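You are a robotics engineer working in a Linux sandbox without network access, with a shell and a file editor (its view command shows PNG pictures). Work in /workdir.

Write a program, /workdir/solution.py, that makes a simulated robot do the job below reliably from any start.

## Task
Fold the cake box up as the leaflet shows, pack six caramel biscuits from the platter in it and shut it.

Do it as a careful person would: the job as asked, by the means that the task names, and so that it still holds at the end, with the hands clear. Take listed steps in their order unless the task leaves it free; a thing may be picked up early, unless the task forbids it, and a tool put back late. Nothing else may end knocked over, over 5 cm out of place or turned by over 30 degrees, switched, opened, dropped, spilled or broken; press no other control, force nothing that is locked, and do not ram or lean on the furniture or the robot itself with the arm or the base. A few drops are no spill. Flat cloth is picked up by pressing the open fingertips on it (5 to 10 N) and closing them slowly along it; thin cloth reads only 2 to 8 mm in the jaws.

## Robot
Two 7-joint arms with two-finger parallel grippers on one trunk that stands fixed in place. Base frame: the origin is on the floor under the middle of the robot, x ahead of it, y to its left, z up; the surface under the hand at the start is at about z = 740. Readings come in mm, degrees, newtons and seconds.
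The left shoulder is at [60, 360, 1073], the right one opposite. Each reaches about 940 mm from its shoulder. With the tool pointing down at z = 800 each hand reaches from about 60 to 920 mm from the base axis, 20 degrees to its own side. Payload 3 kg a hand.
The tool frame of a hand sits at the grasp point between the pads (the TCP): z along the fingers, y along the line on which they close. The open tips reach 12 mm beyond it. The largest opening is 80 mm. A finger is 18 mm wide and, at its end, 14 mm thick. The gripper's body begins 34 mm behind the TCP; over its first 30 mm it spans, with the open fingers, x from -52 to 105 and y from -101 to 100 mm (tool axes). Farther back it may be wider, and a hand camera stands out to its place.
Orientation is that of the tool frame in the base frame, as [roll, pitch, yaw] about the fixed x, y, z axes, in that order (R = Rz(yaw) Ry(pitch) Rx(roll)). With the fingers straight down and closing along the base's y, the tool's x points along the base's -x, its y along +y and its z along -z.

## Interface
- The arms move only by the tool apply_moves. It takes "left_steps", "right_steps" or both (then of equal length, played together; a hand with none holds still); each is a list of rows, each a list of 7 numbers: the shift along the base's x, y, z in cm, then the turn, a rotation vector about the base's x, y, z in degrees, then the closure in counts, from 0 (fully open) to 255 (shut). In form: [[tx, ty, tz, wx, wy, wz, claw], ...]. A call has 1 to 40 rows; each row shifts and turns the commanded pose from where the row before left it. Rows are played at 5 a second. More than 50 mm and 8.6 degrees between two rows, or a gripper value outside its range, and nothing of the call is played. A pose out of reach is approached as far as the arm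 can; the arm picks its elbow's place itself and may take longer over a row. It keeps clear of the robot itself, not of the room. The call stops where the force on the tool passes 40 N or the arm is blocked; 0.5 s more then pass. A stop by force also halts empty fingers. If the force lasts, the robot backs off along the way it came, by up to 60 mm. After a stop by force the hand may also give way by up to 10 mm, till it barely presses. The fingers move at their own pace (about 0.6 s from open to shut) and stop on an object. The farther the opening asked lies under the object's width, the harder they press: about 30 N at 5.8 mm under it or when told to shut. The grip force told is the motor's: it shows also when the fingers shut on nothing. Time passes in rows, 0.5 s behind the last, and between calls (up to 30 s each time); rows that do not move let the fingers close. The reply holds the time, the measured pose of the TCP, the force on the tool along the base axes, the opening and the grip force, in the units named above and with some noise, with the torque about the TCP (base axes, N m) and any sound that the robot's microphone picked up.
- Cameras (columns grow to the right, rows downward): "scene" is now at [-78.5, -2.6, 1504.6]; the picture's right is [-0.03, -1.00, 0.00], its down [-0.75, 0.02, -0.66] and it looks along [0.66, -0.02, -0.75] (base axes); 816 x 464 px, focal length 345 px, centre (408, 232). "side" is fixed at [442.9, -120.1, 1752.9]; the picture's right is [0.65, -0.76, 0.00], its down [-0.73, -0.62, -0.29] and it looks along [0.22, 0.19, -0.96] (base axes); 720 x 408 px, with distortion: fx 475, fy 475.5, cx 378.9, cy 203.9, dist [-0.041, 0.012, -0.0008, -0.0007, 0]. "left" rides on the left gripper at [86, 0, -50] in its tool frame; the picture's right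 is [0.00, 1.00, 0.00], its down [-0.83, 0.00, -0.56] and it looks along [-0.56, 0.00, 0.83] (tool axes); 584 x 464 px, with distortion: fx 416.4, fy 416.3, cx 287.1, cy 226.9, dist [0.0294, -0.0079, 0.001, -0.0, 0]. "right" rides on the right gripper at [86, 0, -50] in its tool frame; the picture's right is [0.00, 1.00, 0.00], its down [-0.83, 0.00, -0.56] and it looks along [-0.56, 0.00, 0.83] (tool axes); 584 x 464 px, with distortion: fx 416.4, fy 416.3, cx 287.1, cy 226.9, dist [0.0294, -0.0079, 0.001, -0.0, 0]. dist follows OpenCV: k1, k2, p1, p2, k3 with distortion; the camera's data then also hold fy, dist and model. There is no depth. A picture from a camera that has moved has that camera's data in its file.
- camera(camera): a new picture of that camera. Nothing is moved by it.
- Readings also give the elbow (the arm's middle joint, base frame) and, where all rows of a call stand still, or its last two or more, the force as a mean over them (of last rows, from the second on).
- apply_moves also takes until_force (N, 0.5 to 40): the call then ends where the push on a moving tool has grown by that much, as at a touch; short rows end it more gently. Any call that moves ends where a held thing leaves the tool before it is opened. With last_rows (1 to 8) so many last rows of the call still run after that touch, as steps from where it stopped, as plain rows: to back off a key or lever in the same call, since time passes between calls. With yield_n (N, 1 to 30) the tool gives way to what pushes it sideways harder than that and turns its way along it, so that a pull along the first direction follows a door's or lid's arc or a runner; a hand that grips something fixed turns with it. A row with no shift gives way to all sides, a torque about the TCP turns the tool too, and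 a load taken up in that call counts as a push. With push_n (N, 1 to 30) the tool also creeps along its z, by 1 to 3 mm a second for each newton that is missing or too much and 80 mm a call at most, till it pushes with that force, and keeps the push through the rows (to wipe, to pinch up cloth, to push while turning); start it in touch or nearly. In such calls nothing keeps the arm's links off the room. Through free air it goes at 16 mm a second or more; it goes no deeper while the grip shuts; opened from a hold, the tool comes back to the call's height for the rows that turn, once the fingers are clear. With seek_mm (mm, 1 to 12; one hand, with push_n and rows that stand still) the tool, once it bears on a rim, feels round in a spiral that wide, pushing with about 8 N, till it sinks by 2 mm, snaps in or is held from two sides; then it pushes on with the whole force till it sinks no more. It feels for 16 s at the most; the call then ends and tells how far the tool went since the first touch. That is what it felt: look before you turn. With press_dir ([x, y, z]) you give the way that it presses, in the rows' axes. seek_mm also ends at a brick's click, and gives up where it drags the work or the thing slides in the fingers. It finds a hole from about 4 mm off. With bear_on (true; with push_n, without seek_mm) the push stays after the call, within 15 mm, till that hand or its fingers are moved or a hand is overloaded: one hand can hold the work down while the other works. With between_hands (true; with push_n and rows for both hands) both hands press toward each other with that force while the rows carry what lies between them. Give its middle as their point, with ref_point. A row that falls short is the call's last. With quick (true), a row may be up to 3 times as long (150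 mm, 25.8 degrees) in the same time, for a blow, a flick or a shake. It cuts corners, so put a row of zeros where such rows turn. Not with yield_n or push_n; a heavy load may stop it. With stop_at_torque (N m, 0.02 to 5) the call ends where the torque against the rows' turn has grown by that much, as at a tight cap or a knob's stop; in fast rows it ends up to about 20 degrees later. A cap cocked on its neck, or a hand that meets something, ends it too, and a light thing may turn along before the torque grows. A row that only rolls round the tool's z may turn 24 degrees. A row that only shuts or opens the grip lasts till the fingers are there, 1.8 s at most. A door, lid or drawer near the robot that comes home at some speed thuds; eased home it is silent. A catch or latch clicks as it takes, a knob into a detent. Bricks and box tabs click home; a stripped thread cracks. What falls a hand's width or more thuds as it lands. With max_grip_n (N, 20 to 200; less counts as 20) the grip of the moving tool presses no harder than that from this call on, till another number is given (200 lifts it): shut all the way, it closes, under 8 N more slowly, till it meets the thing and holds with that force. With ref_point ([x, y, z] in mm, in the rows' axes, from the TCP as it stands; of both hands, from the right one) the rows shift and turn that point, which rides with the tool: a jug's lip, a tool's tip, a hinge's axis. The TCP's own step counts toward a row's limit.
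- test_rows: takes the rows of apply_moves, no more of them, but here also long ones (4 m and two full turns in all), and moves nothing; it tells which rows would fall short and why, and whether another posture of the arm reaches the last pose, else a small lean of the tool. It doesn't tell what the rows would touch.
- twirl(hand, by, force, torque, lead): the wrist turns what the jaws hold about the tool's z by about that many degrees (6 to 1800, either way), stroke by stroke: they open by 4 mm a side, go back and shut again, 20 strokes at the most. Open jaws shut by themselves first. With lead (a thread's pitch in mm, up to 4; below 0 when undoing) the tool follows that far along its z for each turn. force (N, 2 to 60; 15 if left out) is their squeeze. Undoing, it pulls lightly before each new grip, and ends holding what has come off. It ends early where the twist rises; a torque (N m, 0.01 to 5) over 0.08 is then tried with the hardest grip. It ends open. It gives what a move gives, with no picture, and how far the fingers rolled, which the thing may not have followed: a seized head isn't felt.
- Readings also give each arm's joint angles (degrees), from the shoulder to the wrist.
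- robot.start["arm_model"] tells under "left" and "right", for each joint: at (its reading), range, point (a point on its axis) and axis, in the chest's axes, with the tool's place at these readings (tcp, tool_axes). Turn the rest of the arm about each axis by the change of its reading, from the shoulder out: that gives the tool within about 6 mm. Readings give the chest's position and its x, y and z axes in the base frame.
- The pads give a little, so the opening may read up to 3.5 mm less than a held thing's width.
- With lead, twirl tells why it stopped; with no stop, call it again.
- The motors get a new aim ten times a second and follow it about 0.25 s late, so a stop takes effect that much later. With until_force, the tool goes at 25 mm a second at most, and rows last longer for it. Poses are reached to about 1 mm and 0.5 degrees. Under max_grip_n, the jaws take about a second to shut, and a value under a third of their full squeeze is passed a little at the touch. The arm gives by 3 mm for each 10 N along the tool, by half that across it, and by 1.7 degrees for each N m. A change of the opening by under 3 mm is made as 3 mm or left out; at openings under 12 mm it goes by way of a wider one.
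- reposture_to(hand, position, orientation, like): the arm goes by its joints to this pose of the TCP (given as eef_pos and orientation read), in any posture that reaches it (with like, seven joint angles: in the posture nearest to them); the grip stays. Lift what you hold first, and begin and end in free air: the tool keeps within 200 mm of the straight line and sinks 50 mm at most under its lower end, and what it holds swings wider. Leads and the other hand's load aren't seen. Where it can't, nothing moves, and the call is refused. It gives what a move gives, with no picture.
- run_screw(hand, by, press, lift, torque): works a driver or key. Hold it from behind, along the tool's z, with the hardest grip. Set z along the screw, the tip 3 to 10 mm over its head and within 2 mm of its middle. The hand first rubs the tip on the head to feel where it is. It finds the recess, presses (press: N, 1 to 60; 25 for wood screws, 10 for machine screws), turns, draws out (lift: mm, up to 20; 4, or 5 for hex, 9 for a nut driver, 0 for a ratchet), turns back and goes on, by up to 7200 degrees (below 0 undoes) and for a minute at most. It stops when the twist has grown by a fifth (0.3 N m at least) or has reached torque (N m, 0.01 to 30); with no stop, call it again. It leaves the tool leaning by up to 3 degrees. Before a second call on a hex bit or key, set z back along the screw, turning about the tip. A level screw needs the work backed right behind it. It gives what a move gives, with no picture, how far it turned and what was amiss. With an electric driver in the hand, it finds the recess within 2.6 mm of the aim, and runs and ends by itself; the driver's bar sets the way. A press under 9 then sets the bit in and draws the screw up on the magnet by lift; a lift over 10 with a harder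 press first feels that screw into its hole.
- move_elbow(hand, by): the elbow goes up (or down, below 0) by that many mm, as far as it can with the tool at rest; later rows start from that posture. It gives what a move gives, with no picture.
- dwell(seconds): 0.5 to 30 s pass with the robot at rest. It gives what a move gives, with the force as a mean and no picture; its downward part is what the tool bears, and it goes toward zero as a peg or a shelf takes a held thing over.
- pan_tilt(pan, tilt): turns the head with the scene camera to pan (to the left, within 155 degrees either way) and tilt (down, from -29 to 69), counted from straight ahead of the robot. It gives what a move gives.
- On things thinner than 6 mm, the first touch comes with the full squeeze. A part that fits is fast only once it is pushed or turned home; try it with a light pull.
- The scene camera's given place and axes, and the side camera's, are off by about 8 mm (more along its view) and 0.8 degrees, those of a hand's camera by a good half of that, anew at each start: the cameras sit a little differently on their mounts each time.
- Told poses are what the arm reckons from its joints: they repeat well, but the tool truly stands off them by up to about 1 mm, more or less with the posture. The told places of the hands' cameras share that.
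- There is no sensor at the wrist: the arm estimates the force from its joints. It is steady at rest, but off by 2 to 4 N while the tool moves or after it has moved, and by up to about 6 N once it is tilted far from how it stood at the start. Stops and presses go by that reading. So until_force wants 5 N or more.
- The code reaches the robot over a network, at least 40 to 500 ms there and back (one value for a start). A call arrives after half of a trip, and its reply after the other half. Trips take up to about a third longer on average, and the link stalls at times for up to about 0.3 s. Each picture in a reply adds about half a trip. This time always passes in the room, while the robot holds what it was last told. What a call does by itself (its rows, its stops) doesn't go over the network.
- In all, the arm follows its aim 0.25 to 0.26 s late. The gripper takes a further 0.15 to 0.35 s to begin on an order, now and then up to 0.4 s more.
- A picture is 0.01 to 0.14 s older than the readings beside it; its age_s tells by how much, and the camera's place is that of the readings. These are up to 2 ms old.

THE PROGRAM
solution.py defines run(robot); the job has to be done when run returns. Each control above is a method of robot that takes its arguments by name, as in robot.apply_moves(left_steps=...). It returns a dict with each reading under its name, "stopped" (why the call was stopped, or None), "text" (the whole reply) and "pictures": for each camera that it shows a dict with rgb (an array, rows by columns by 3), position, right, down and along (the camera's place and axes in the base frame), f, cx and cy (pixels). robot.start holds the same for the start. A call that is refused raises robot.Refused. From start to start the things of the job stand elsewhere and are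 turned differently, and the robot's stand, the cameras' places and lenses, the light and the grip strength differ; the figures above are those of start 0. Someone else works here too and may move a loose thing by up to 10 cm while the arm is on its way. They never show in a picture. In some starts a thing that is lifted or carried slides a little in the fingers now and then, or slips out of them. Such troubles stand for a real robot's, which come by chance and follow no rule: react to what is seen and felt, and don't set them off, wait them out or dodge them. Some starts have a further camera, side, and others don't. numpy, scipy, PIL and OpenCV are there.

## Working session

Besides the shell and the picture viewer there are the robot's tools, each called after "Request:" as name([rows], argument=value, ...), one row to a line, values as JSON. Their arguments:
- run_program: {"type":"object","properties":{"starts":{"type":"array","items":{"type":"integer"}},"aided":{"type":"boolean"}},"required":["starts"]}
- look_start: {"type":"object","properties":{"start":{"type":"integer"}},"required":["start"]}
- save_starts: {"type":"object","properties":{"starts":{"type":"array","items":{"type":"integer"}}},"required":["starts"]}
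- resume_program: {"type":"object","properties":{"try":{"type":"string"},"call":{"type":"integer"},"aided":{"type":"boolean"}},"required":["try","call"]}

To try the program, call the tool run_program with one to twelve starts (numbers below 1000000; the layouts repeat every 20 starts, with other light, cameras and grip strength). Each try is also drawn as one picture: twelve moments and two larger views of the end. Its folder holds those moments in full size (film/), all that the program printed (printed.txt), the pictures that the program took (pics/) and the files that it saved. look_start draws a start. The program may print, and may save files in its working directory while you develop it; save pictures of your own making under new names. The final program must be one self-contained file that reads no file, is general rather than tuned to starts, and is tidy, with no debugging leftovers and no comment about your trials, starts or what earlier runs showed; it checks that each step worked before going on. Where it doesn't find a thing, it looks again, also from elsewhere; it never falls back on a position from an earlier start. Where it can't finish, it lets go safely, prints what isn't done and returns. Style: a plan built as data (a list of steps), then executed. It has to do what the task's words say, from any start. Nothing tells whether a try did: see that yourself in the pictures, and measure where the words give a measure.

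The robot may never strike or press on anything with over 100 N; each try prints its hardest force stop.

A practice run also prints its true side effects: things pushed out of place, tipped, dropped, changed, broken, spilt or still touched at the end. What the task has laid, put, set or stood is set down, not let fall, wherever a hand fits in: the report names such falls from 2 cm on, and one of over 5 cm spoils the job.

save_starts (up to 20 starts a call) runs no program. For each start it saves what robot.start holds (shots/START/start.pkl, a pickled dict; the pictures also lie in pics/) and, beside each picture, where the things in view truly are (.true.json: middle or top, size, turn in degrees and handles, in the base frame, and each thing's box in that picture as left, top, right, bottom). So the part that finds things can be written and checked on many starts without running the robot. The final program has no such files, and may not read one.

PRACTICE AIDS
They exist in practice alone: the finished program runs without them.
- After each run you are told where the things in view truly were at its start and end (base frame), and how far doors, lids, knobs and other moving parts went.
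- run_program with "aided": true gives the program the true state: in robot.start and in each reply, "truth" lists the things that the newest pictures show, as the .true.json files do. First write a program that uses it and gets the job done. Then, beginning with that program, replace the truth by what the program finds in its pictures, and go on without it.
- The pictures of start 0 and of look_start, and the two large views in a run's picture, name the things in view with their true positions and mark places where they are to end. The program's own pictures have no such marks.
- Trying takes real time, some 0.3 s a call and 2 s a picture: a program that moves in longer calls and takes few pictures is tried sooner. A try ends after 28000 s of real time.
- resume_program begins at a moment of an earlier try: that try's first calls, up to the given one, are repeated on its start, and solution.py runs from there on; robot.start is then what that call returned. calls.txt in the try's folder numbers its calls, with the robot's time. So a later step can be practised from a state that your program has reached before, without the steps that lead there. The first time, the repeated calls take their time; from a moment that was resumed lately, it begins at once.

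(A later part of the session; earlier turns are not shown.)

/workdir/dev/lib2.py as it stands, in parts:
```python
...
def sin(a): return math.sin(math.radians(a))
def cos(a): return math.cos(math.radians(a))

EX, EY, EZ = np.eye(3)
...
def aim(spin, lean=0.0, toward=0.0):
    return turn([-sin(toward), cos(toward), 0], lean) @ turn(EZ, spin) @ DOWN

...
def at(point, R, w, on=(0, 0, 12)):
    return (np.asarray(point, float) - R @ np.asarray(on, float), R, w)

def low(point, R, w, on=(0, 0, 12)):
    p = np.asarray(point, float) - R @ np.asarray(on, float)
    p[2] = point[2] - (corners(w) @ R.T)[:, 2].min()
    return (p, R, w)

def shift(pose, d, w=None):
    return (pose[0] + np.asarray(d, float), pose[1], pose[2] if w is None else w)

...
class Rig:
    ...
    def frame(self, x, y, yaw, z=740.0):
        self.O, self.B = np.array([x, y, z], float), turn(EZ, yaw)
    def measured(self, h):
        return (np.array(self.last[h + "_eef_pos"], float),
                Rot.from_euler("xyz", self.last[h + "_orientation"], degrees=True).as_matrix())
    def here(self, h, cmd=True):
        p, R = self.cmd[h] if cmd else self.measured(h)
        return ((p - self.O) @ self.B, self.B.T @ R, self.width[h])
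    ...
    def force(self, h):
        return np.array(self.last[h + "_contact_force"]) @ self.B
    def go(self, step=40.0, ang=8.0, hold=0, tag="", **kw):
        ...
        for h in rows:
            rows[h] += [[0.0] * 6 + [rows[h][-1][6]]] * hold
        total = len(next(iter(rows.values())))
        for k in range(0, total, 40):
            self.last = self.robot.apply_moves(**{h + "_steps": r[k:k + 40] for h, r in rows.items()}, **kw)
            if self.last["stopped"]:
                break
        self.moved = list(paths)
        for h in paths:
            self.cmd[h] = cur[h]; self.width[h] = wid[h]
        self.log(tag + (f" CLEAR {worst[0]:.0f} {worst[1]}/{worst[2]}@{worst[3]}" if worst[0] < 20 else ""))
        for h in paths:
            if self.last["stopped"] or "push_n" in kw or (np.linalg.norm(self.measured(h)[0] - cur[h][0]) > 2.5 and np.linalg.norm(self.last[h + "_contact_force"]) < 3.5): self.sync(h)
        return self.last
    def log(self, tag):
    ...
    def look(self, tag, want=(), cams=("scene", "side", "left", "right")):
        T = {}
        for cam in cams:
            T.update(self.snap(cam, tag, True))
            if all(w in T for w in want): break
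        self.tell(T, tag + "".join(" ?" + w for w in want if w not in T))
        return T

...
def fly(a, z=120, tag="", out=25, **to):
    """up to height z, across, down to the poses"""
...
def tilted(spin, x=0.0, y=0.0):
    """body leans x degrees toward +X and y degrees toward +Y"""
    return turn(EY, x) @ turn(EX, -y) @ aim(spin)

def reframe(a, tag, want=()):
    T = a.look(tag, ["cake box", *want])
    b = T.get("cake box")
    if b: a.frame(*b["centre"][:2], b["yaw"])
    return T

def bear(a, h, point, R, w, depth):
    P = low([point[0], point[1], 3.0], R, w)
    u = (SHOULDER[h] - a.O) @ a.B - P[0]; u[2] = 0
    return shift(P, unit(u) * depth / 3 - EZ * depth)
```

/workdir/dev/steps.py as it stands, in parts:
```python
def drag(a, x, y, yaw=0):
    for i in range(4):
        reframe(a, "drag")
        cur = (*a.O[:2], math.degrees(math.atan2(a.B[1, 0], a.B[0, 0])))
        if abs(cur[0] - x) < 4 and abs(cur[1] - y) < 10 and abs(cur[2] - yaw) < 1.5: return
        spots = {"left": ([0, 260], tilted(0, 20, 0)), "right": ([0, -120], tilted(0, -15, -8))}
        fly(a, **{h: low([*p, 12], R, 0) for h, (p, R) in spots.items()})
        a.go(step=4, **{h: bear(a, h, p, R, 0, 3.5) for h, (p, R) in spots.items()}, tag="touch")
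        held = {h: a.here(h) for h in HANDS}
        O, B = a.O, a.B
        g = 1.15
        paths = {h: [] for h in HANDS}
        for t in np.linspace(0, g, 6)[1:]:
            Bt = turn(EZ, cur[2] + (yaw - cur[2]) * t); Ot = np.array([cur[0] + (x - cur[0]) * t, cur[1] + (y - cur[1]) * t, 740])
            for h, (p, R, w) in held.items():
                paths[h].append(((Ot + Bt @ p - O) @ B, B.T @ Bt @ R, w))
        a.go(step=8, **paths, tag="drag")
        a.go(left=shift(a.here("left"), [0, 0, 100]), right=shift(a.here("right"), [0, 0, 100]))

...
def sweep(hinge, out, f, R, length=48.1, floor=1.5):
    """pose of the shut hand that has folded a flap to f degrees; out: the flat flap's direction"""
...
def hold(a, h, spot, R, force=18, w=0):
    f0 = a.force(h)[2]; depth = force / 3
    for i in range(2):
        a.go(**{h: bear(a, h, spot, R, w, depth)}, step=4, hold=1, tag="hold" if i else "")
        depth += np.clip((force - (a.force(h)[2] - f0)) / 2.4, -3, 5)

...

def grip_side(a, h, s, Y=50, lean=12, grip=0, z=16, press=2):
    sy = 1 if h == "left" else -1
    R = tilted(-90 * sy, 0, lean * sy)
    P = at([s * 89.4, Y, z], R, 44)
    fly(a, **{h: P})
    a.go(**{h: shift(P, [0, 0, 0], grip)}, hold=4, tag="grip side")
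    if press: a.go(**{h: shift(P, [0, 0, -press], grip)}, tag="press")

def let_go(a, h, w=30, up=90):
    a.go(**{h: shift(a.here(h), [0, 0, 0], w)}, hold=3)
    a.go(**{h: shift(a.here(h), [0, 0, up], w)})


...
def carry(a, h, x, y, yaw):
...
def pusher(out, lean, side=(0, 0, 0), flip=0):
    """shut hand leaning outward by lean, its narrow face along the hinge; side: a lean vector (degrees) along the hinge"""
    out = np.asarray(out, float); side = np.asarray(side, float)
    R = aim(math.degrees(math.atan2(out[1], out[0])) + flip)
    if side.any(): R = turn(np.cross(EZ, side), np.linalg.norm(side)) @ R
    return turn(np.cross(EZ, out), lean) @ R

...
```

Request:
resume_program(try="025_start0", call=186, aided=true)

```text
start 0: the program ran to its end; ended at 439 s after 34 calls; force stops 0; side effects: cake box right side is still touched; picture: runs/027_start0/film.png
truly, at the start (base frame, mm): cake box middle [527.0, 110.0, 741.0], turned -3.0 degrees; caramel biscuit middle [764.0, -233.0, 758.0], turned 82.0 degrees; cake box inside top [527.0, 112.0, 743.0], turned -3.0 degrees; caramel biscuit middle [775.0, -158.0, 758.0], turned 122.0 degrees; caramel biscuit middle [687.0, -223.0, 758.0], turned 162.0 degrees; caramel biscuit middle [698.0, -147.0, 758.0], turned -158.0 degrees; caramel biscuit middle [610.0, -212.0, 758.0], turned -118.0 degrees; caramel biscuit middle [621.0, -136.0, 758.0], turned -78.0 degrees; cake box right back ear middle [648.0, 222.0, 741.0], turned to 0.0 degrees (shut 90.0, open 0.0); cake box right side middle [641.0, 103.0, 741.0], turned to 0.0 degrees (shut 90.0, open 0.0); cake box right lid wing middle [645.0, 340.0, 741.0], turned to 0.0 degrees (shut 90.0, open 0.0); cake box back wall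 middle [534.0, 229.0, 741.0], turned to -0.0 degrees (shut 90.0, open 0.0); cake box lid middle [541.0, 343.0, 741.0], turned to 0.0 degrees (shut 90.0, open 0.0); cake box inner wall middle [516.0, -64.0, 741.0], turned to 0.0 degrees (shut 90.0, open 0.0); cake box leaflet middle [947.0, 155.0, 873.0], turned -84.0 degrees; cake box wall top middle [518.0, -37.0, 741.0], turned to -0.0 degrees (shut 90.0, open 0.0)
truly, at the end (base frame, mm): cake box middle [632.0, 231.0, 742.0], turned 90.0 degrees; caramel biscuit middle [764.0, -233.0, 758.0], turned 82.0 degrees; cake box inside top [630.0, 231.0, 743.0], turned 90.0 degrees; caramel biscuit middle [775.0, -158.0, 758.0], turned 122.0 degrees; caramel biscuit middle [687.0, -223.0, 758.0], turned 162.0 degrees; caramel biscuit middle [698.0, -147.0, 758.0], turned -158.0 degrees; caramel biscuit middle [610.0, -212.0, 758.0], turned -118.0 degrees; caramel biscuit middle [621.0, -136.0, 758.0], turned -78.0 degrees; cake box right side middle [631.0, 321.0, 766.0], turned to 90.3 degrees (shut 90.0, open 0.0); cake box inner wall middle [720.0, 232.0, 768.0], turned to 98.7 degrees (shut 90.0, open 0.0); cake box wall top middle [724.0, 232.0, 791.0], turned to 80.4 degrees (shut 90.0, open 0.0); cake box right back ear middle [539.0, 293.0, 766.0], turned to 86.1 degrees (shut 90.0, open 0.0); cake box lid middle [399.0, 230.0, 742.0], turned to -1.2 degrees (shut 90.0, open 0.0); cake box left back ear middle [540.0, 168.0, 766.0], turned to 86.9 degrees (shut 90.0, open 0.0); cake box left lid wing middle [396.0, 125.0, 742.0], turned to 0.1 degrees (shut 90.0, open 0.0); cake box left side middle [633.0, 142.0, 766.0], turned to 89.4 degrees (shut 90.0, open 0.0)
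truly, parts that move: cake box right back ear turns from 90 (shut) to 0 (open) degrees: 0 at the start, 0 to 88.8 on the way, 86.1 at the end; cake box right side turns from 90 (shut) to 0 (open) degrees: 0 at the start, 0 to 90.7 on the way, 90.3 at the end; cake box right lid wing turns from 90 (shut) to 0 (open) degrees: 0 at the start, 0 to 0 on the way, 0 at the end; cake box back wall turns from 90 (shut) to 0 (open) degrees: -0 at the start, -0 to 17.8 on the way, 0 at the end; cake box lid turns from 90 (shut) to 0 (open) degrees: 0 at the start, -3.1 to 14.5 on the way, -1.2 at the end; cake box inner wall turns from 90 (shut) to 0 (open) degrees: 0 at the start, 0 to 98.7 on the way, 98.7 at the end; cake box wall top turns from 90 (shut) to 0 (open) degrees: -0 at the start, -0 to 80.4 on the way, 80.4 at the end; cake box right front ear turns from 90 (shut) to 0 (open) degrees: 89.6 at the start, 89.6 to 89.6 on the way, 89.6 at the end
```

```bash
cd /workdir; dev/L 240
```

```text
   swing right 4.2s miss 0 e 0.6 dq 2 z 162 102 120 [  29.   33.   51.  127. -101.   55.  -34.] [  31.   32.   49.  127. -100.   54.  -33.] None
[380] : R(-38,382,-16) e(-0.6,0.1,16.8)/0.3 F(-1,-1,-1) w0 s31 ["right hand out of reach, approached as far as the arm can: row 5 (row 5: the arm would meet the robot's body; short by 17.0 mm and 0.0 degrees)"]
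[381] under: R(-37,360,-33) e(0.2,-0.0,0.0)/0.4 F(-1,1,-2) w0 s31 
[387] lid top CLEAR 3 fore/body@25: R(-37,128,254) e(2.9,58.2,-1.3)/1.0 F(-3,16,-5) w0 s20 ['right hand out of reach, approached as far as the arm can: row 25 (row 25: the arm would meet the other arm; short by 15.0 mm and 0.0 degrees)', 't
    top ?back wall | front wall 90; inner wall 99; lid 14; lid flap -12; f.back ear 89; f.front ear 90; f.side 91; wall top 80 | box ([637.0, 233.0, 743.0], 92.0, 1)
[392]  CLEAR 3 fore/body@1: R(-36,431,162) e(1.0,51.3,-44.8)/0.4 F(-1,-1,-2) w0 s19 ['right hand out of reach, approached as far as the arm can: row 21 (row 21: the arm would meet the other arm; short by 12.0 mm and 0.0 degrees)', 'the left
    rest ?lid | back wall 18; front wall 90; inner wall 99; n.front ear 90; n.side 89; f.back ear 86; f.side 91; wall top 80 | box ([632.0, 231.0, 742.0], 90.0, 0)
[394] : R(-36,431,162) e(0.2,-0.1,-49.2)/0.1 F(-1,-1,-2) w0 s19 ['right hand out of reach, approached as far as the arm can: row 1 (row 1: the arm would meet the other arm; short by 25.0 mm and 0.0 degrees)']
[400] flatten: R(-30,204,11) e(0.4,-0.0,0.0)/0.1 F(-0,-1,0) w0 s24 
[402] hold: R(-31,205,5) e(1.0,-0.8,7.0)/0.3 F(-2,0,14) w0 s24 
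    flat | front wall 90; inner wall 99; n.back ear 87; f.side 90; wall top 80 | box ([632.0, 232.0, 741.0], 90.0, 0)
    free ?back wall | front wall 90; inner wall 99; n.back ear 87; f.back ear 86; f.side 90; wall top 80 | box ([632.0, 232.0, 742.0], 90.0, 0)
[407] flatten: R(-30,205,12) e(0.0,0.6,0.7)/0.1 F(-1,1,-1) w0 s24 
[410] hold: R(-31,206,5) e(1.3,-0.6,6.8)/0.3 F(-2,1,13) w0 s24 
    free ?back wall | front wall 90; inner wall 99; n.back ear 87; n.side 89; f.back ear 86; f.side 90; wall top 80 | box ([632.0, 231.0, 742.0], 90.0, 0)
```

```bash
cd /workdir; python3 - <<'E'
s=open('dev/steps.py').read()
s+='''

def lid_flap(a, which, top=176, wait=5):
    if which == "flap":
        worker, holder, name = "right", "left", "lid flap"
        R, hinge, out, elbow = pusher(EY, 40, -15 * EX), [-35, 321.5, 1.5], EY, 25
        spot, Rh = [35, 198], tilted(90, 10, 0)
    else:
        s = which
        worker, holder = ("left", "right") if s > 0 else ("right", "left")
        name = ("right" if s > 0 else "left") + " lid wing"
        R, hinge, out, elbow = pusher(s * EX, 35), [s * 84.5, 278, 1.5], s * EX, 50
        spot, Rh = [-s * 40, 205], tilted(0 if s > 0 else -180, -s * 12, -4)
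    arc = lambda f: sweep(hinge, out, f, R, length=40, floor=None)
    fly(a, out=40, **{holder: low([*spot, 12], Rh, 0)})
    hold(a, holder, spot, Rh, 20)
    fly(a, z=90, out=elbow, **{worker: shift(arc(-8), out * 16)})
    a.go(**{worker: arc(-8)}, step=8, tag="under")
    a.go(**{worker: [arc(f) for f in np.linspace(-8, top, 28)]}, hold=4, tag="top")
    if wait: a.robot.dwell(seconds=wait)
    a.look("top", [name])
    a.go(**{worker: [arc(f) for f in np.linspace(top, 80, 12)] + [shift(arc(80), out * 10 + 60 * EZ)]})
    a.go(**{holder: shift(a.here(holder), [0, 0, 90])})
    reframe(a, "rest", [name])
'''
open('dev/steps.py','w').write(s)
E
cat dev/lib2.py dev/steps.py > solution.py; cat >> solution.py <<'E'

def run(robot):
    a = Rig(robot)
    a.frame(632, 231, 90)
    a.width["left"] = 0
    carry(a, "left", 650, 230, 90)
    a.go(left=shift(a.here("left"), [0, 0, -2]))
    let_go(a, "left")
    reframe(a, "start")
    lid_flap(a, "flap")
    lid_flap(a, -1)
    lid_flap(a, 1)
    fly(a, z=200, left=low([330, 100, 200], aim(-90), 80), right=low([-400, 100, 200], aim(-90), 80))
    reframe(a, "end", ["lid flap", "left lid wing", "right lid wing"])
E
```

```text
(no output)
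```

Request:
resume_program(try="025_start0", call=186, aided=true)

```text
start 0: the program ran to its end; ended at 492 s after 56 calls; force stops 1, the hardest at 41 N; side effects: none; picture: runs/028_start0/film.png
truly, at the start (base frame, mm): cake box middle [527.0, 110.0, 741.0], turned -3.0 degrees; caramel biscuit middle [764.0, -233.0, 758.0], turned 82.0 degrees; cake box inside top [527.0, 112.0, 743.0], turned -3.0 degrees; caramel biscuit middle [775.0, -158.0, 758.0], turned 122.0 degrees; caramel biscuit middle [687.0, -223.0, 758.0], turned 162.0 degrees; caramel biscuit middle [698.0, -147.0, 758.0], turned -158.0 degrees; caramel biscuit middle [610.0, -212.0, 758.0], turned -118.0 degrees; caramel biscuit middle [621.0, -136.0, 758.0], turned -78.0 degrees; cake box right back ear middle [648.0, 222.0, 741.0], turned to 0.0 degrees (shut 90.0, open 0.0); cake box right side middle [641.0, 103.0, 741.0], turned to 0.0 degrees (shut 90.0, open 0.0); cake box right lid wing middle [645.0, 340.0, 741.0], turned to 0.0 degrees (shut 90.0, open 0.0); cake box back wall middle [534.0, 229.0, 741.0], turned to -0.0 degrees (shut 90.0, open 0.0); cake box lid middle [541.0, 343.0, 741.0], turned to 0.0 degrees (shut 90.0, open 0.0); cake box inner wall middle [516.0, -64.0, 741.0], turned to 0.0 degrees (shut 90.0, open 0.0); cake box leaflet middle [947.0, 155.0, 873.0], turned -84.0 degrees; cake box wall top middle [518.0, -37.0, 741.0], turned to -0.0 degrees (shut 90.0, open 0.0)
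truly, at the end (base frame, mm): cake box middle [651.0, 236.0, 741.0], turned 99.0 degrees; caramel biscuit middle [764.0, -233.0, 758.0], turned 82.0 degrees; cake box inside top [650.0, 236.0, 743.0], turned 99.0 degrees; caramel biscuit middle [775.0, -158.0, 758.0], turned 122.0 degrees; caramel biscuit middle [687.0, -223.0, 758.0], turned 162.0 degrees; caramel biscuit middle [698.0, -147.0, 758.0], turned -158.0 degrees; caramel biscuit middle [610.0, -212.0, 758.0], turned -118.0 degrees; caramel biscuit middle [621.0, -136.0, 758.0], turned -78.0 degrees; platter middle [693.0, -185.0, 744.0], turned 82.0 degrees; cake box right side middle [637.0, 325.0, 766.0], turned to 89.9 degrees (shut 90.0, open 0.0); cake box right back ear middle [549.0, 282.0, 766.0], turned to 85.7 degrees (shut 90.0, open 0.0); cake box right lid wing middle [401.0, 299.0, 751.0], turned to 24.7 degrees (shut 90.0, open 0.0); red t-shirt middle [776.0, -407.0, 772.0], its own corners (two of the hem, then the upper outer ends) [[758.0, -416.0, 761.0], [779.0, -422.0, 741.0], [795.0, -347.0, 741.0], [800.0, -512.0, 747.0]], the middle of its top edge [838.0, -411.0, 741.0], 19% lying open; cake box left side middle [666.0, 148.0, 766.0], turned to 89.3 degrees (shut 90.0, open 0.0); cake box left back ear middle [570.0, 160.0, 766.0], turned to 86.4 degrees (shut 90.0, open 0.0); cake box left lid wing middle [432.0, 116.0, 762.0], turned to 97.7 degrees (shut 90.0, open 0.0)
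truly, parts that move: cake box right back ear turns from 90 (shut) to 0 (open) degrees: 0 at the start, 0 to 85.8 on the way, 85.7 at the end; cake box right side turns from 90 (shut) to 0 (open) degrees: 0 at the start, 0 to 90 on the way, 89.9 at the end; cake box right lid wing turns from 90 (shut) to 0 (open) degrees: 0 at the start, 0 to 38.1 on the way, 24.7 at the end; cake box back wall turns from 90 (shut) to 0 (open) degrees: -0 at the start, -0 to 1.4 on the way, 1.3 at the end; cake box lid turns from 90 (shut) to 0 (open) degrees: 0 at the start, -1.8 to 0 on the way, -1.1 at the end; cake box inner wall turns from 90 (shut) to 0 (open) degrees: 0 at the start, 0 to 98.7 on the way, 98.7 at the end; cake box wall top turns from 90 (shut) to 0 (open) degrees: -0 at the start, -0 to 80.4 on the way, 80.4 at the end; cake box right front ear turns from 90 (shut) to 0 (open) degrees: 89.6 at the start, 89.6 to 89.6 on the way, 89.6 at the end
```

```bash
cd /workdir; dev/L 240 | sed 's/front wall 90; inner wall 99; //; s/; wall top 80//'
```

```text
[377] carry: L(89,-57,15) e(-0.1,0.1,-1.9)/0.1 F(-1,1,1) w3 s4 
    start | n.side 90; f.back ear 86; f.front ear 90; f.side 90 | box ([650.0, 230.0, 741.0], 90.0, 0)
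   swing left 4.5s miss 0 e 0.9 dq 0 z 115 46 120 [ -83.   40.   82.  152.  -58.   36. -132.] [ -84.   40.   82.  152.  -58.   36. -132.] None
[391] hold: L(35,199,4) e(-1.0,-1.4,6.6)/0.2 F(1,-2,22) w0 s37 
[397] under: R(-32,360,-20) e(-0.4,-0.5,0.5)/0.3 F(-3,0,-0) w0 s27 
[404] top CLEAR 18 body/cam@27: R(-34,296,15) e(0.8,1.7,1.6)/0.2 F(-1,4,2) w0 s25 
    top | n.back ear 86; lid flap 168; f.back ear 86; f.side 90 | box ([651.0, 232.0, 742.0], 91.0, 0)
[414]  CLEAR 18 body/cam@0: R(-35,347,87) e(-0.2,-0.3,-0.4)/0.2 F(-1,1,-1) w0 s23 
    rest | n.back ear 86; lid flap 100; f.back ear 86; f.side 90 | box ([650.0, 233.0, 741.0], 91.0, 0)
[424] hold: L(40,206,5) e(-0.8,-1.4,7.4)/0.4 F(-2,0,23) w0 s35 
[432] under: R(-124,277,-20) e(0.1,-0.6,0.1)/0.1 F(-2,-1,-1) w0 s56 
[439] top: R(-58,277,12) e(-0.9,-1.0,2.9)/0.3 F(-9,-1,5) w0 s40 
    top | n.back ear 86; n.lid wing 166; lid flap 100; f.back ear 86; f.side 90 | box ([648.0, 229.0, 742.0], 90.0, 0)
    rest | n.back ear 86; n.lid wing 98; lid flap 100; f.back ear 86; f.side 90 | box ([648.0, 229.0, 741.0], 90.0, 0)
[457]  CLEAR 8 block/block@0: R(-41,205,15) e(-0.9,0.2,0.4)/0.2 F(-1,1,-1) w0 s38 
[460] hold: R(-42,205,5) e(1.3,-1.9,10.1)/0.4 F(-2,1,16) w0 s37 
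[466] under: L(124,278,-21) e(-0.1,-0.3,0.0)/0.2 F(1,-2,-0) w0 s42 
[471] top: L(84,279,27) e(26.5,0.7,17.7)/0.7 F(2,-1,-1) w0 s42 ['stopped in row 22 (right hand): the force on the tool passed its limit at 41 N (the readings are from after the stop); the commanded pose is now the m']
    top | n.back ear 86; n.lid wing 98; n.side 89; lid flap 99; f.back ear 86; f.lid wing 38 | box ([648.0, 242.0, 761.0], 95.0, 12)
    rest | n.back ear 86; n.lid wing 98; n.side 89; lid flap 99; f.back ear 86; f.lid wing 25 | box ([651.0, 236.0, 741.0], 99.0, 0)
   swing left 2.9s miss 0 e 1.0 dq 0 z 200 180 212 [-116.   24.   93.  138.  -34.   48.   10.] [-115.   24.   93.  138.  -33.   49.   10.] None
    end ?lid flap | n.back ear 86; n.lid wing 98; n.side 89; f.back ear 86; f.front ear 90; f.lid wing 25; f.side 90 | box ([651.0, 236.0, 741.0], 99.0, 0)
```

```bash
cd /workdir; awk '$2>440 && $2<458' runs/028*/calls.txt; python3 - <<'E'
s=open('dev/steps.py').read()
s=s.replace('''spot, Rh = [-s * 40, 205], tilted(0 if s > 0 else -180, -s * 12, -4)''','''spot, Rh = [-s * 22, 198], tilted(0 if s > 0 else -180, -s * 16, -3)''')
s=s.replace('''    hold(a, holder, spot, Rh, 20)
''','''    hold(a, holder, spot, Rh, 24)
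''')
s=s.replace('''    for i in range(2):
        a.go(**{h: bear(a, h, spot, R, w, depth)}, step=4, hold=1, tag="hold" if i else "")
        depth += np.clip((force - (a.force(h)[2] - f0)) / 2.4, -3, 5)''','''    for i in range(4):
        a.go(**{h: bear(a, h, spot, R, w, depth)}, step=4, hold=1)
        lack = force - (a.force(h)[2] - f0)
        if abs(lack) < 2.5: break
        depth += np.clip(lack / 2.4, -3, 5)
    a.log("hold")''')
s=s.replace('''    fly(a, out=40, **{holder: low([*spot, 12], Rh, 0)})''','''    fly(a, z=100, out=elbow, **{worker: shift(arc(-8), out * 16 + 100 * EZ)})
    fly(a, z=130, out=40, **{holder: low([*spot, 12], Rh, 0)})''')
s=s.replace('''    fly(a, z=90, out=elbow, **{worker: shift(arc(-8), out * 16)})
''','''    a.go(**{worker: shift(arc(-8), out * 16)})
''')
s=s.replace('''def grip_side(a, h, s, Y=50, lean=12, grip=0, z=16, press=2):
    sy = 1 if h == "left" else -1
    R = tilted(-90 * sy, 0, lean * sy)
    P = at([s * 89.4, Y, z], R, 44)''','''def grip_side(a, h, s, Y=50, lean=12, grip=0, z=16, press=2, w=44):
    sy = 1 if h == "left" else -1
    R = tilted(-90 * sy, 0, lean * sy)
    P = at([s * 89.4, Y, z], R, w)''')
s+='''

def lid_hook(a, edge, top=92, r=185):
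    R = tilted(-180, -30, 15)
    def hook(f):
        return at([-edge + 7, 94.6 + r * cos(f), r * sin(f) - 12], R, 0, (9, 14.5, 12))
    fly(a, out=55, left=shift(hook(-2), [-22, 0, 0]))
    a.go(left=hook(-2), step=8, tag="under")
    a.go(left=[hook(f) for f in np.linspace(-2, top, 21)], hold=4, tag="lid top")
    a.look("top", ["back wall", "lid"])
    a.go(left=[hook(f) for f in np.linspace(top, 12, 15)] + [shift(hook(12), [-25, 0, 0]), shift(hook(12), [-25, 0, 130])], tag="down")
    reframe(a, "rest", ["back wall", "lid"])

def lid_close(a):
    R = pusher(EY, 40)
    wall = lambda f: sweep([0, 94.6, 1.5], EY, f, R, length=228)
    lid = lambda f: sweep([0, 94.6, 51], EY, f, R, length=178)
    names = ["lid", "lid flap", "left lid wing", "right lid wing", "back wall"]
    fly(a, z=200, out=40, left=shift(wall(10), [0, 30, 0]))
    a.go(left=[wall(f) for f in np.linspace(10, 90, 17)] + [lid(f) for f in range(95, 121, 5)], tag="up")
    a.look("120", names)
    let_go(a, "right", 24, 60)
    a.go(right=shift(a.here("right"), [0, -170, 30]))
    for f0, f1 in ((120, 140), (140, 160), (160, 170), (170, 181)):
        a.go(left=[lid(f) for f in np.linspace(f0, f1, 6)[1:]], hold=1, tag=str(f1))
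        a.look(str(f1), names)
    a.robot.dwell(seconds=5)
    a.go(left=shift(a.here("left"), [0, 0, 100]), step=15, tag="off")
    a.look("off", names)
    a.robot.dwell(seconds=20)
    a.look("later", names)
'''
open('dev/steps.py','w').write(s)
E
cat dev/lib2.py dev/steps.py > solution.py; cat >> solution.py <<'E'

def run(robot):
    a = Rig(robot)
    a.frame(648, 229, 90)
    lid_flap(a, 1)
    fly(a, z=200, right=low([-400, 100, 200], aim(-90), 80))
    grip_side(a, "left", 1, Y=20, press=0)
    carry(a, "left", 470, 200, 0)
    carry(a, "left", 464, 160, 0)
    a.go(left=shift(a.here("left"), [0, 0, -4]))
    let_go(a, "left")
    fly(a, z=200, left=low([0, 330, 200], aim(-90), 0))
    reframe(a, "carried")
    grip_side(a, "right", 1, Y=-50, press=3)
    lid_hook(a, 86)
    lid_close(a)
E
```

```text
215 444.3 s dwell
216 444.4 s camera
217 448.7 s apply_moves
218 450.0 s apply_moves
219 450.1 s camera
220 451.0 s apply_moves
221 455.2 s reposture_to
222 456.7 s apply_moves
```

Request:
resume_program(try="028_start0", call=219, aided=true)

```text
start 0: the program ran to its end; ended at 602 s after 95 calls; force stops 1, the hardest at 40 N; side effects: none; picture: runs/029_start0/film.png
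truly, at the start (base frame, mm): cake box middle [527.0, 110.0, 741.0], turned -3.0 degrees; caramel biscuit middle [764.0, -233.0, 758.0], turned 82.0 degrees; cake box inside top [527.0, 112.0, 743.0], turned -3.0 degrees; caramel biscuit middle [775.0, -158.0, 758.0], turned 122.0 degrees; caramel biscuit middle [687.0, -223.0, 758.0], turned 162.0 degrees; caramel biscuit middle [698.0, -147.0, 758.0], turned -158.0 degrees; caramel biscuit middle [610.0, -212.0, 758.0], turned -118.0 degrees; caramel biscuit middle [621.0, -136.0, 758.0], turned -78.0 degrees; cake box right back ear middle [648.0, 222.0, 741.0], turned to 0.0 degrees (shut 90.0, open 0.0); cake box right side middle [641.0, 103.0, 741.0], turned to 0.0 degrees (shut 90.0, open 0.0); cake box right lid wing middle [645.0, 340.0, 741.0], turned to 0.0 degrees (shut 90.0, open 0.0); cake box back wall middle [534.0, 229.0, 741.0], turned to -0.0 degrees (shut 90.0, open 0.0); cake box lid middle [541.0, 343.0, 741.0], turned to 0.0 degrees (shut 90.0, open 0.0); cake box inner wall middle [516.0, -64.0, 741.0], turned to 0.0 degrees (shut 90.0, open 0.0); cake box leaflet middle [947.0, 155.0, 873.0], turned -84.0 degrees; cake box wall top middle [518.0, -37.0, 741.0], turned to -0.0 degrees (shut 90.0, open 0.0)
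truly, at the end (base frame, mm): cake box middle [464.0, 160.0, 741.0], turned 0.0 degrees; caramel biscuit middle [764.0, -233.0, 758.0], turned 82.0 degrees; cake box inside top [464.0, 161.0, 743.0], turned 0.0 degrees; caramel biscuit middle [775.0, -158.0, 758.0], turned 122.0 degrees; caramel biscuit middle [687.0, -223.0, 758.0], turned 162.0 degrees; caramel biscuit middle [698.0, -147.0, 758.0], turned -158.0 degrees; caramel biscuit middle [610.0, -212.0, 758.0], turned -118.0 degrees; caramel biscuit middle [621.0, -136.0, 758.0], turned -78.0 degrees; cake box wall top middle [464.0, 68.0, 791.0], turned to 80.4 degrees (shut 90.0, open 0.0); cake box inner wall middle [464.0, 72.0, 768.0], turned to 98.6 degrees (shut 90.0, open 0.0); cake box front wall middle [464.0, 65.0, 766.0], turned to 89.5 degrees (shut 90.0, open 0.0); cake box left side middle [374.0, 159.0, 766.0], turned to 89.3 degrees (shut 90.0, open 0.0); cake box right side middle [553.0, 160.0, 766.0], turned to 89.9 degrees (shut 90.0, open 0.0); platter middle [693.0, -185.0, 744.0], turned 82.0 degrees; cake box left back ear middle [401.0, 252.0, 766.0], turned to 86.4 degrees (shut 90.0, open 0.0); cake box right back ear middle [525.0, 254.0, 766.0], turned to 85.7 degrees (shut 90.0, open 0.0)
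truly, parts that move: cake box right back ear turns from 90 (shut) to 0 (open) degrees: 0 at the start, 0 to 85.8 on the way, 85.7 at the end; cake box right side turns from 90 (shut) to 0 (open) degrees: 0 at the start, 0 to 90 on the way, 89.9 at the end; cake box right lid wing turns from 90 (shut) to 0 (open) degrees: 0 at the start, 0 to 170.7 on the way, 101 at the end; cake box back wall turns from 90 (shut) to 0 (open) degrees: -0 at the start, -0 to 1.4 on the way, 1 at the end; cake box lid turns from 90 (shut) to 0 (open) degrees: 0 at the start, -1.8 to 0.1 on the way, -1.5 at the end; cake box inner wall turns from 90 (shut) to 0 (open) degrees: 0 at the start, 0 to 98.7 on the way, 98.6 at the end; cake box wall top turns from 90 (shut) to 0 (open) degrees: -0 at the start, -0 to 80.4 on the way, 80.4 at the end; cake box right front ear turns from 90 (shut) to 0 (open) degrees: 89.6 at the start, 89.6 to 89.6 on the way, 89.6 at the end
```

```bash
cd /workdir; dev/L 300 | sed 's/front wall 90; inner wall 99; //; s/; wall top 80//'
```

```text
[466] hold: R(-23,198,5) e(3.3,-2.4,13.3)/0.6 F(-1,-1,24) w0 s38 
[468] under: L(124,278,-20) e(-0.3,0.4,0.1)/0.3 F(1,-0,0) w0 s42 
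[476] top: L(58,278,12) e(0.7,-0.2,2.1)/0.4 F(6,1,6) w0 s40 
    top | n.back ear 86; n.lid wing 98; n.side 89; lid flap 100; f.back ear 86; f.lid wing 171 | box ([647.0, 231.0, 742.0], 90.0, 0)
    rest | n.back ear 86; n.lid wing 98; n.side 89; lid flap 100; f.back ear 86; f.lid wing 101 | box ([645.0, 230.0, 741.0], 90.0, 0)
   swing left 2.8s miss 0 e 0.8 dq 3 z 120 82 120 [-51.  32.  52. 128. -56.  29.  43.] [-48.  31.  49. 128. -53.  28.  41.] None
[501] grip side: L(89,21,16) e(0.1,0.7,-0.1)/0.3 F(1,-1,1) w3 s23 
[506] carry: L(-10,86,19) e(0.3,0.0,-0.0)/0.6 F(1,-1,-0) w3 s44 
[510] carry: L(83,-19,22) e(0.0,1.0,-0.2)/0.3 F(-0,2,-0) w3 s45 
    carried | n.lid wing 98; lid flap 99; f.front ear 90; f.lid wing 101 | box ([464.0, 160.0, 741.0], 0.0, 0)
[528] grip side: R(90,-50,16) e(0.1,-0.4,0.2)/0.5 F(0,-0,1) w3 s25 
[528] press: R(90,-50,16) e(0.3,-0.2,3.2)/0.5 F(-1,-2,6) w3 s25 
   REFUSED left [351.3 456.6 860. ] it found no way there; nothing moved
[532] : L(-73,305,138) e(35.1,10.3,165.3)/30.8 F(2,0,0) w0 s28 ["left hand out of reach, approached as far as the arm can: row 12 (row 12: the arm would meet the robot's body; short by 9.0 mm and 6.0 degrees)"]
[534] under: L(-75,303,119) e(11.5,8.6,145.8)/27.1 F(3,2,0) w0 s23 ["left hand out of reach, approached as far as the arm can: row 3 (row 3: the arm would meet the robot's body; short by 4.0 mm and 1.0 degrees)"]
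[535] lid top: L(-75,303,119) e(11.5,200.1,-45.6)/27.1 F(3,1,0) w0 s23 ["left hand out of reach, approached as far as the arm can: row 1 (row 1: the arm would meet the robot's body; short by 37.0 mm and 7.0 degrees)"]
    top ?back wall | n.lid wing 98; n.side 89; lid flap 99; f.back ear 86; f.front ear 90; f.side 90 | box ([464.0, 160.0, 742.0], 0.0, 0)
[539] down: L(-74,484,-5) e(36.9,193.8,-152.6)/26.9 F(-2,-2,11) w2 s29 ['stopped in row 16 (left hand): the force on the tool passed its limit at 40 N (the readings are from after the stop); the commanded pose is now the me']
    rest ?lid | front wall 90; n.back ear 86; n.side 89; lid flap 99; f.back ear 86; f.side 90 | box ([464.0, 160.0, 742.0], 0.0, 0)
[556] up: L(-1,16,197) e(-0.5,0.8,0.1)/0.3 F(-1,2,2) w0 s34 
    120 ?lid ?lid flap ?left lid wing | n.back ear 86; n.side 89; f.back ear 86; f.lid wing 101; f.side 90 | box ([464.0, 160.0, 742.0], 0.0, 0)
[564] 140: L(-1,-31,159) e(-0.5,0.3,0.5)/0.3 F(0,1,3) w0 s35 
    140 ?lid ?lid flap ?left lid wing ?right lid wing | n.back ear 86; n.side 89; f.back ear 86; f.side 90 | box ([464.0, 160.0, 741.0], 0.0, 0)
[566] 160: L(-1,-59,113) e(-0.9,0.5,0.4)/0.3 F(0,1,1) w0 s38 
    160 ?lid ?lid flap ?left lid wing ?right lid wing | n.back ear 86; n.side 89; f.back ear 86; f.side 90 | box ([464.0, 160.0, 741.0], 0.0, 0)
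[569] 170: L(-1,-67,86) e(-0.9,1.3,0.2)/0.3 F(0,1,1) w0 s40 
    170 ?lid ?lid flap ?left lid wing ?right lid wing | n.back ear 86; n.side 89; f.back ear 86; f.side 90 | box ([464.0, 160.0, 741.0], 0.0, 0)
[571] 181: L(-1,-71,56) e(-0.5,0.7,0.2)/0.3 F(0,2,2) w0 s42 
    181 ?lid ?lid flap ?left lid wing ?right lid wing | n.back ear 86; n.side 89; f.back ear 86; f.side 90 | box ([464.0, 160.0, 741.0], 0.0, 0)
[580] off: L(-0,-71,156) e(-0.4,0.9,0.2)/0.2 F(-0,0,2) w0 s35 
    off ?lid ?lid flap ?left lid wing ?right lid wing ?back wall | n.back ear 86; n.side 89; f.back ear 86; f.side 90 | box ([464.0, 160.0, 741.0], 0.0, 0)
    later ?lid ?lid flap ?left lid wing ?right lid wing ?back wall | n.back ear 86; n.side 89; f.back ear 86; f.side 90 | box ([464.0, 160.0, 741.0], 0.0, 0)
```

```bash
cd /workdir; awk '$2>488 && $2<507' runs/029*/calls.txt; python3 - <<'E'
s=open('dev/steps.py').read()
i=s.index('def lid_hook')
s=s[:i]+'''def lid_close(a):
    R = pusher(EY, 35, -6 * EX)
    wall = lambda f: sweep([-10, 94.6, 1.5], EY, f, R, length=228, floor=None)
    lid = lambda f: sweep([-10, 94.6, 51], EY, f, R, length=178)
    names = ["lid", "lid flap", "left lid wing", "right lid wing", "back wall"]
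    fly(a, z=130, out=45, left=shift(wall(-1.2), [0, 18, 0]))
    a.go(left=wall(-1.2), step=8, tag="under")
    a.go(left=[wall(f) for f in np.linspace(-1.2, 90, 20)] + [lid(f) for f in range(95, 116, 5)], tag="up")
    a.look("115", names)
    let_go(a, "right", 24, 60)
    a.go(right=shift(a.here("right"), [0, -170, 30]))
    for f0, f1 in ((115, 140), (140, 160), (160, 170), (170, 181)):
        a.go(left=[lid(f) for f in np.linspace(f0, f1, 6)[1:]], hold=1, tag=str(f1))
        a.look(str(f1), names)
    a.robot.dwell(seconds=5)
    a.go(left=shift(a.here("left"), [0, 0, 100]), step=15, tag="off")
    a.look("off", names)
    a.robot.dwell(seconds=20)
    a.look("later", names)
'''
open('dev/steps.py','w').write(s)
s=open('dev/lib2.py').read()
s=s.replace('''        for h in paths:
            if self.last["stopped"] or "push_n"''','''        if "out of reach" in self.last["text"] and max(np.linalg.norm(self.measured(h)[0] - cur[h][0]) for h in paths) > 20: raise SystemExit
        for h in paths:
            if self.last["stopped"] or "push_n"''')
open('dev/lib2.py','w').write(s)
E
cat dev/lib2.py dev/steps.py > solution.py; cat >> solution.py <<'E'

def run(robot):
    a = Rig(robot)
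    a.frame(645, 230, 90)
    a.width["left"] = 0
    try:
        carry(a, "left", 490, 200, 25)
        carry(a, "left", 490, 170, 25)
        a.go(left=shift(a.here("left"), [0, 0, -5]))
        let_go(a, "left")
        fly(a, z=200, left=low([60, 330, 200], aim(-30), 0))
        reframe(a, "carried")
        grip_side(a, "right", -1, Y=-50, press=3)
        lid_close(a)
    except SystemExit: pass
E
```

```text
237 490.0 s reposture_to
238 491.3 s apply_moves
239 492.3 s apply_moves
240 493.1 s apply_moves
241 495.9 s reposture_to
242 497.3 s apply_moves
243 498.7 s apply_moves
244 500.7 s apply_moves
245 506.5 s apply_moves
```

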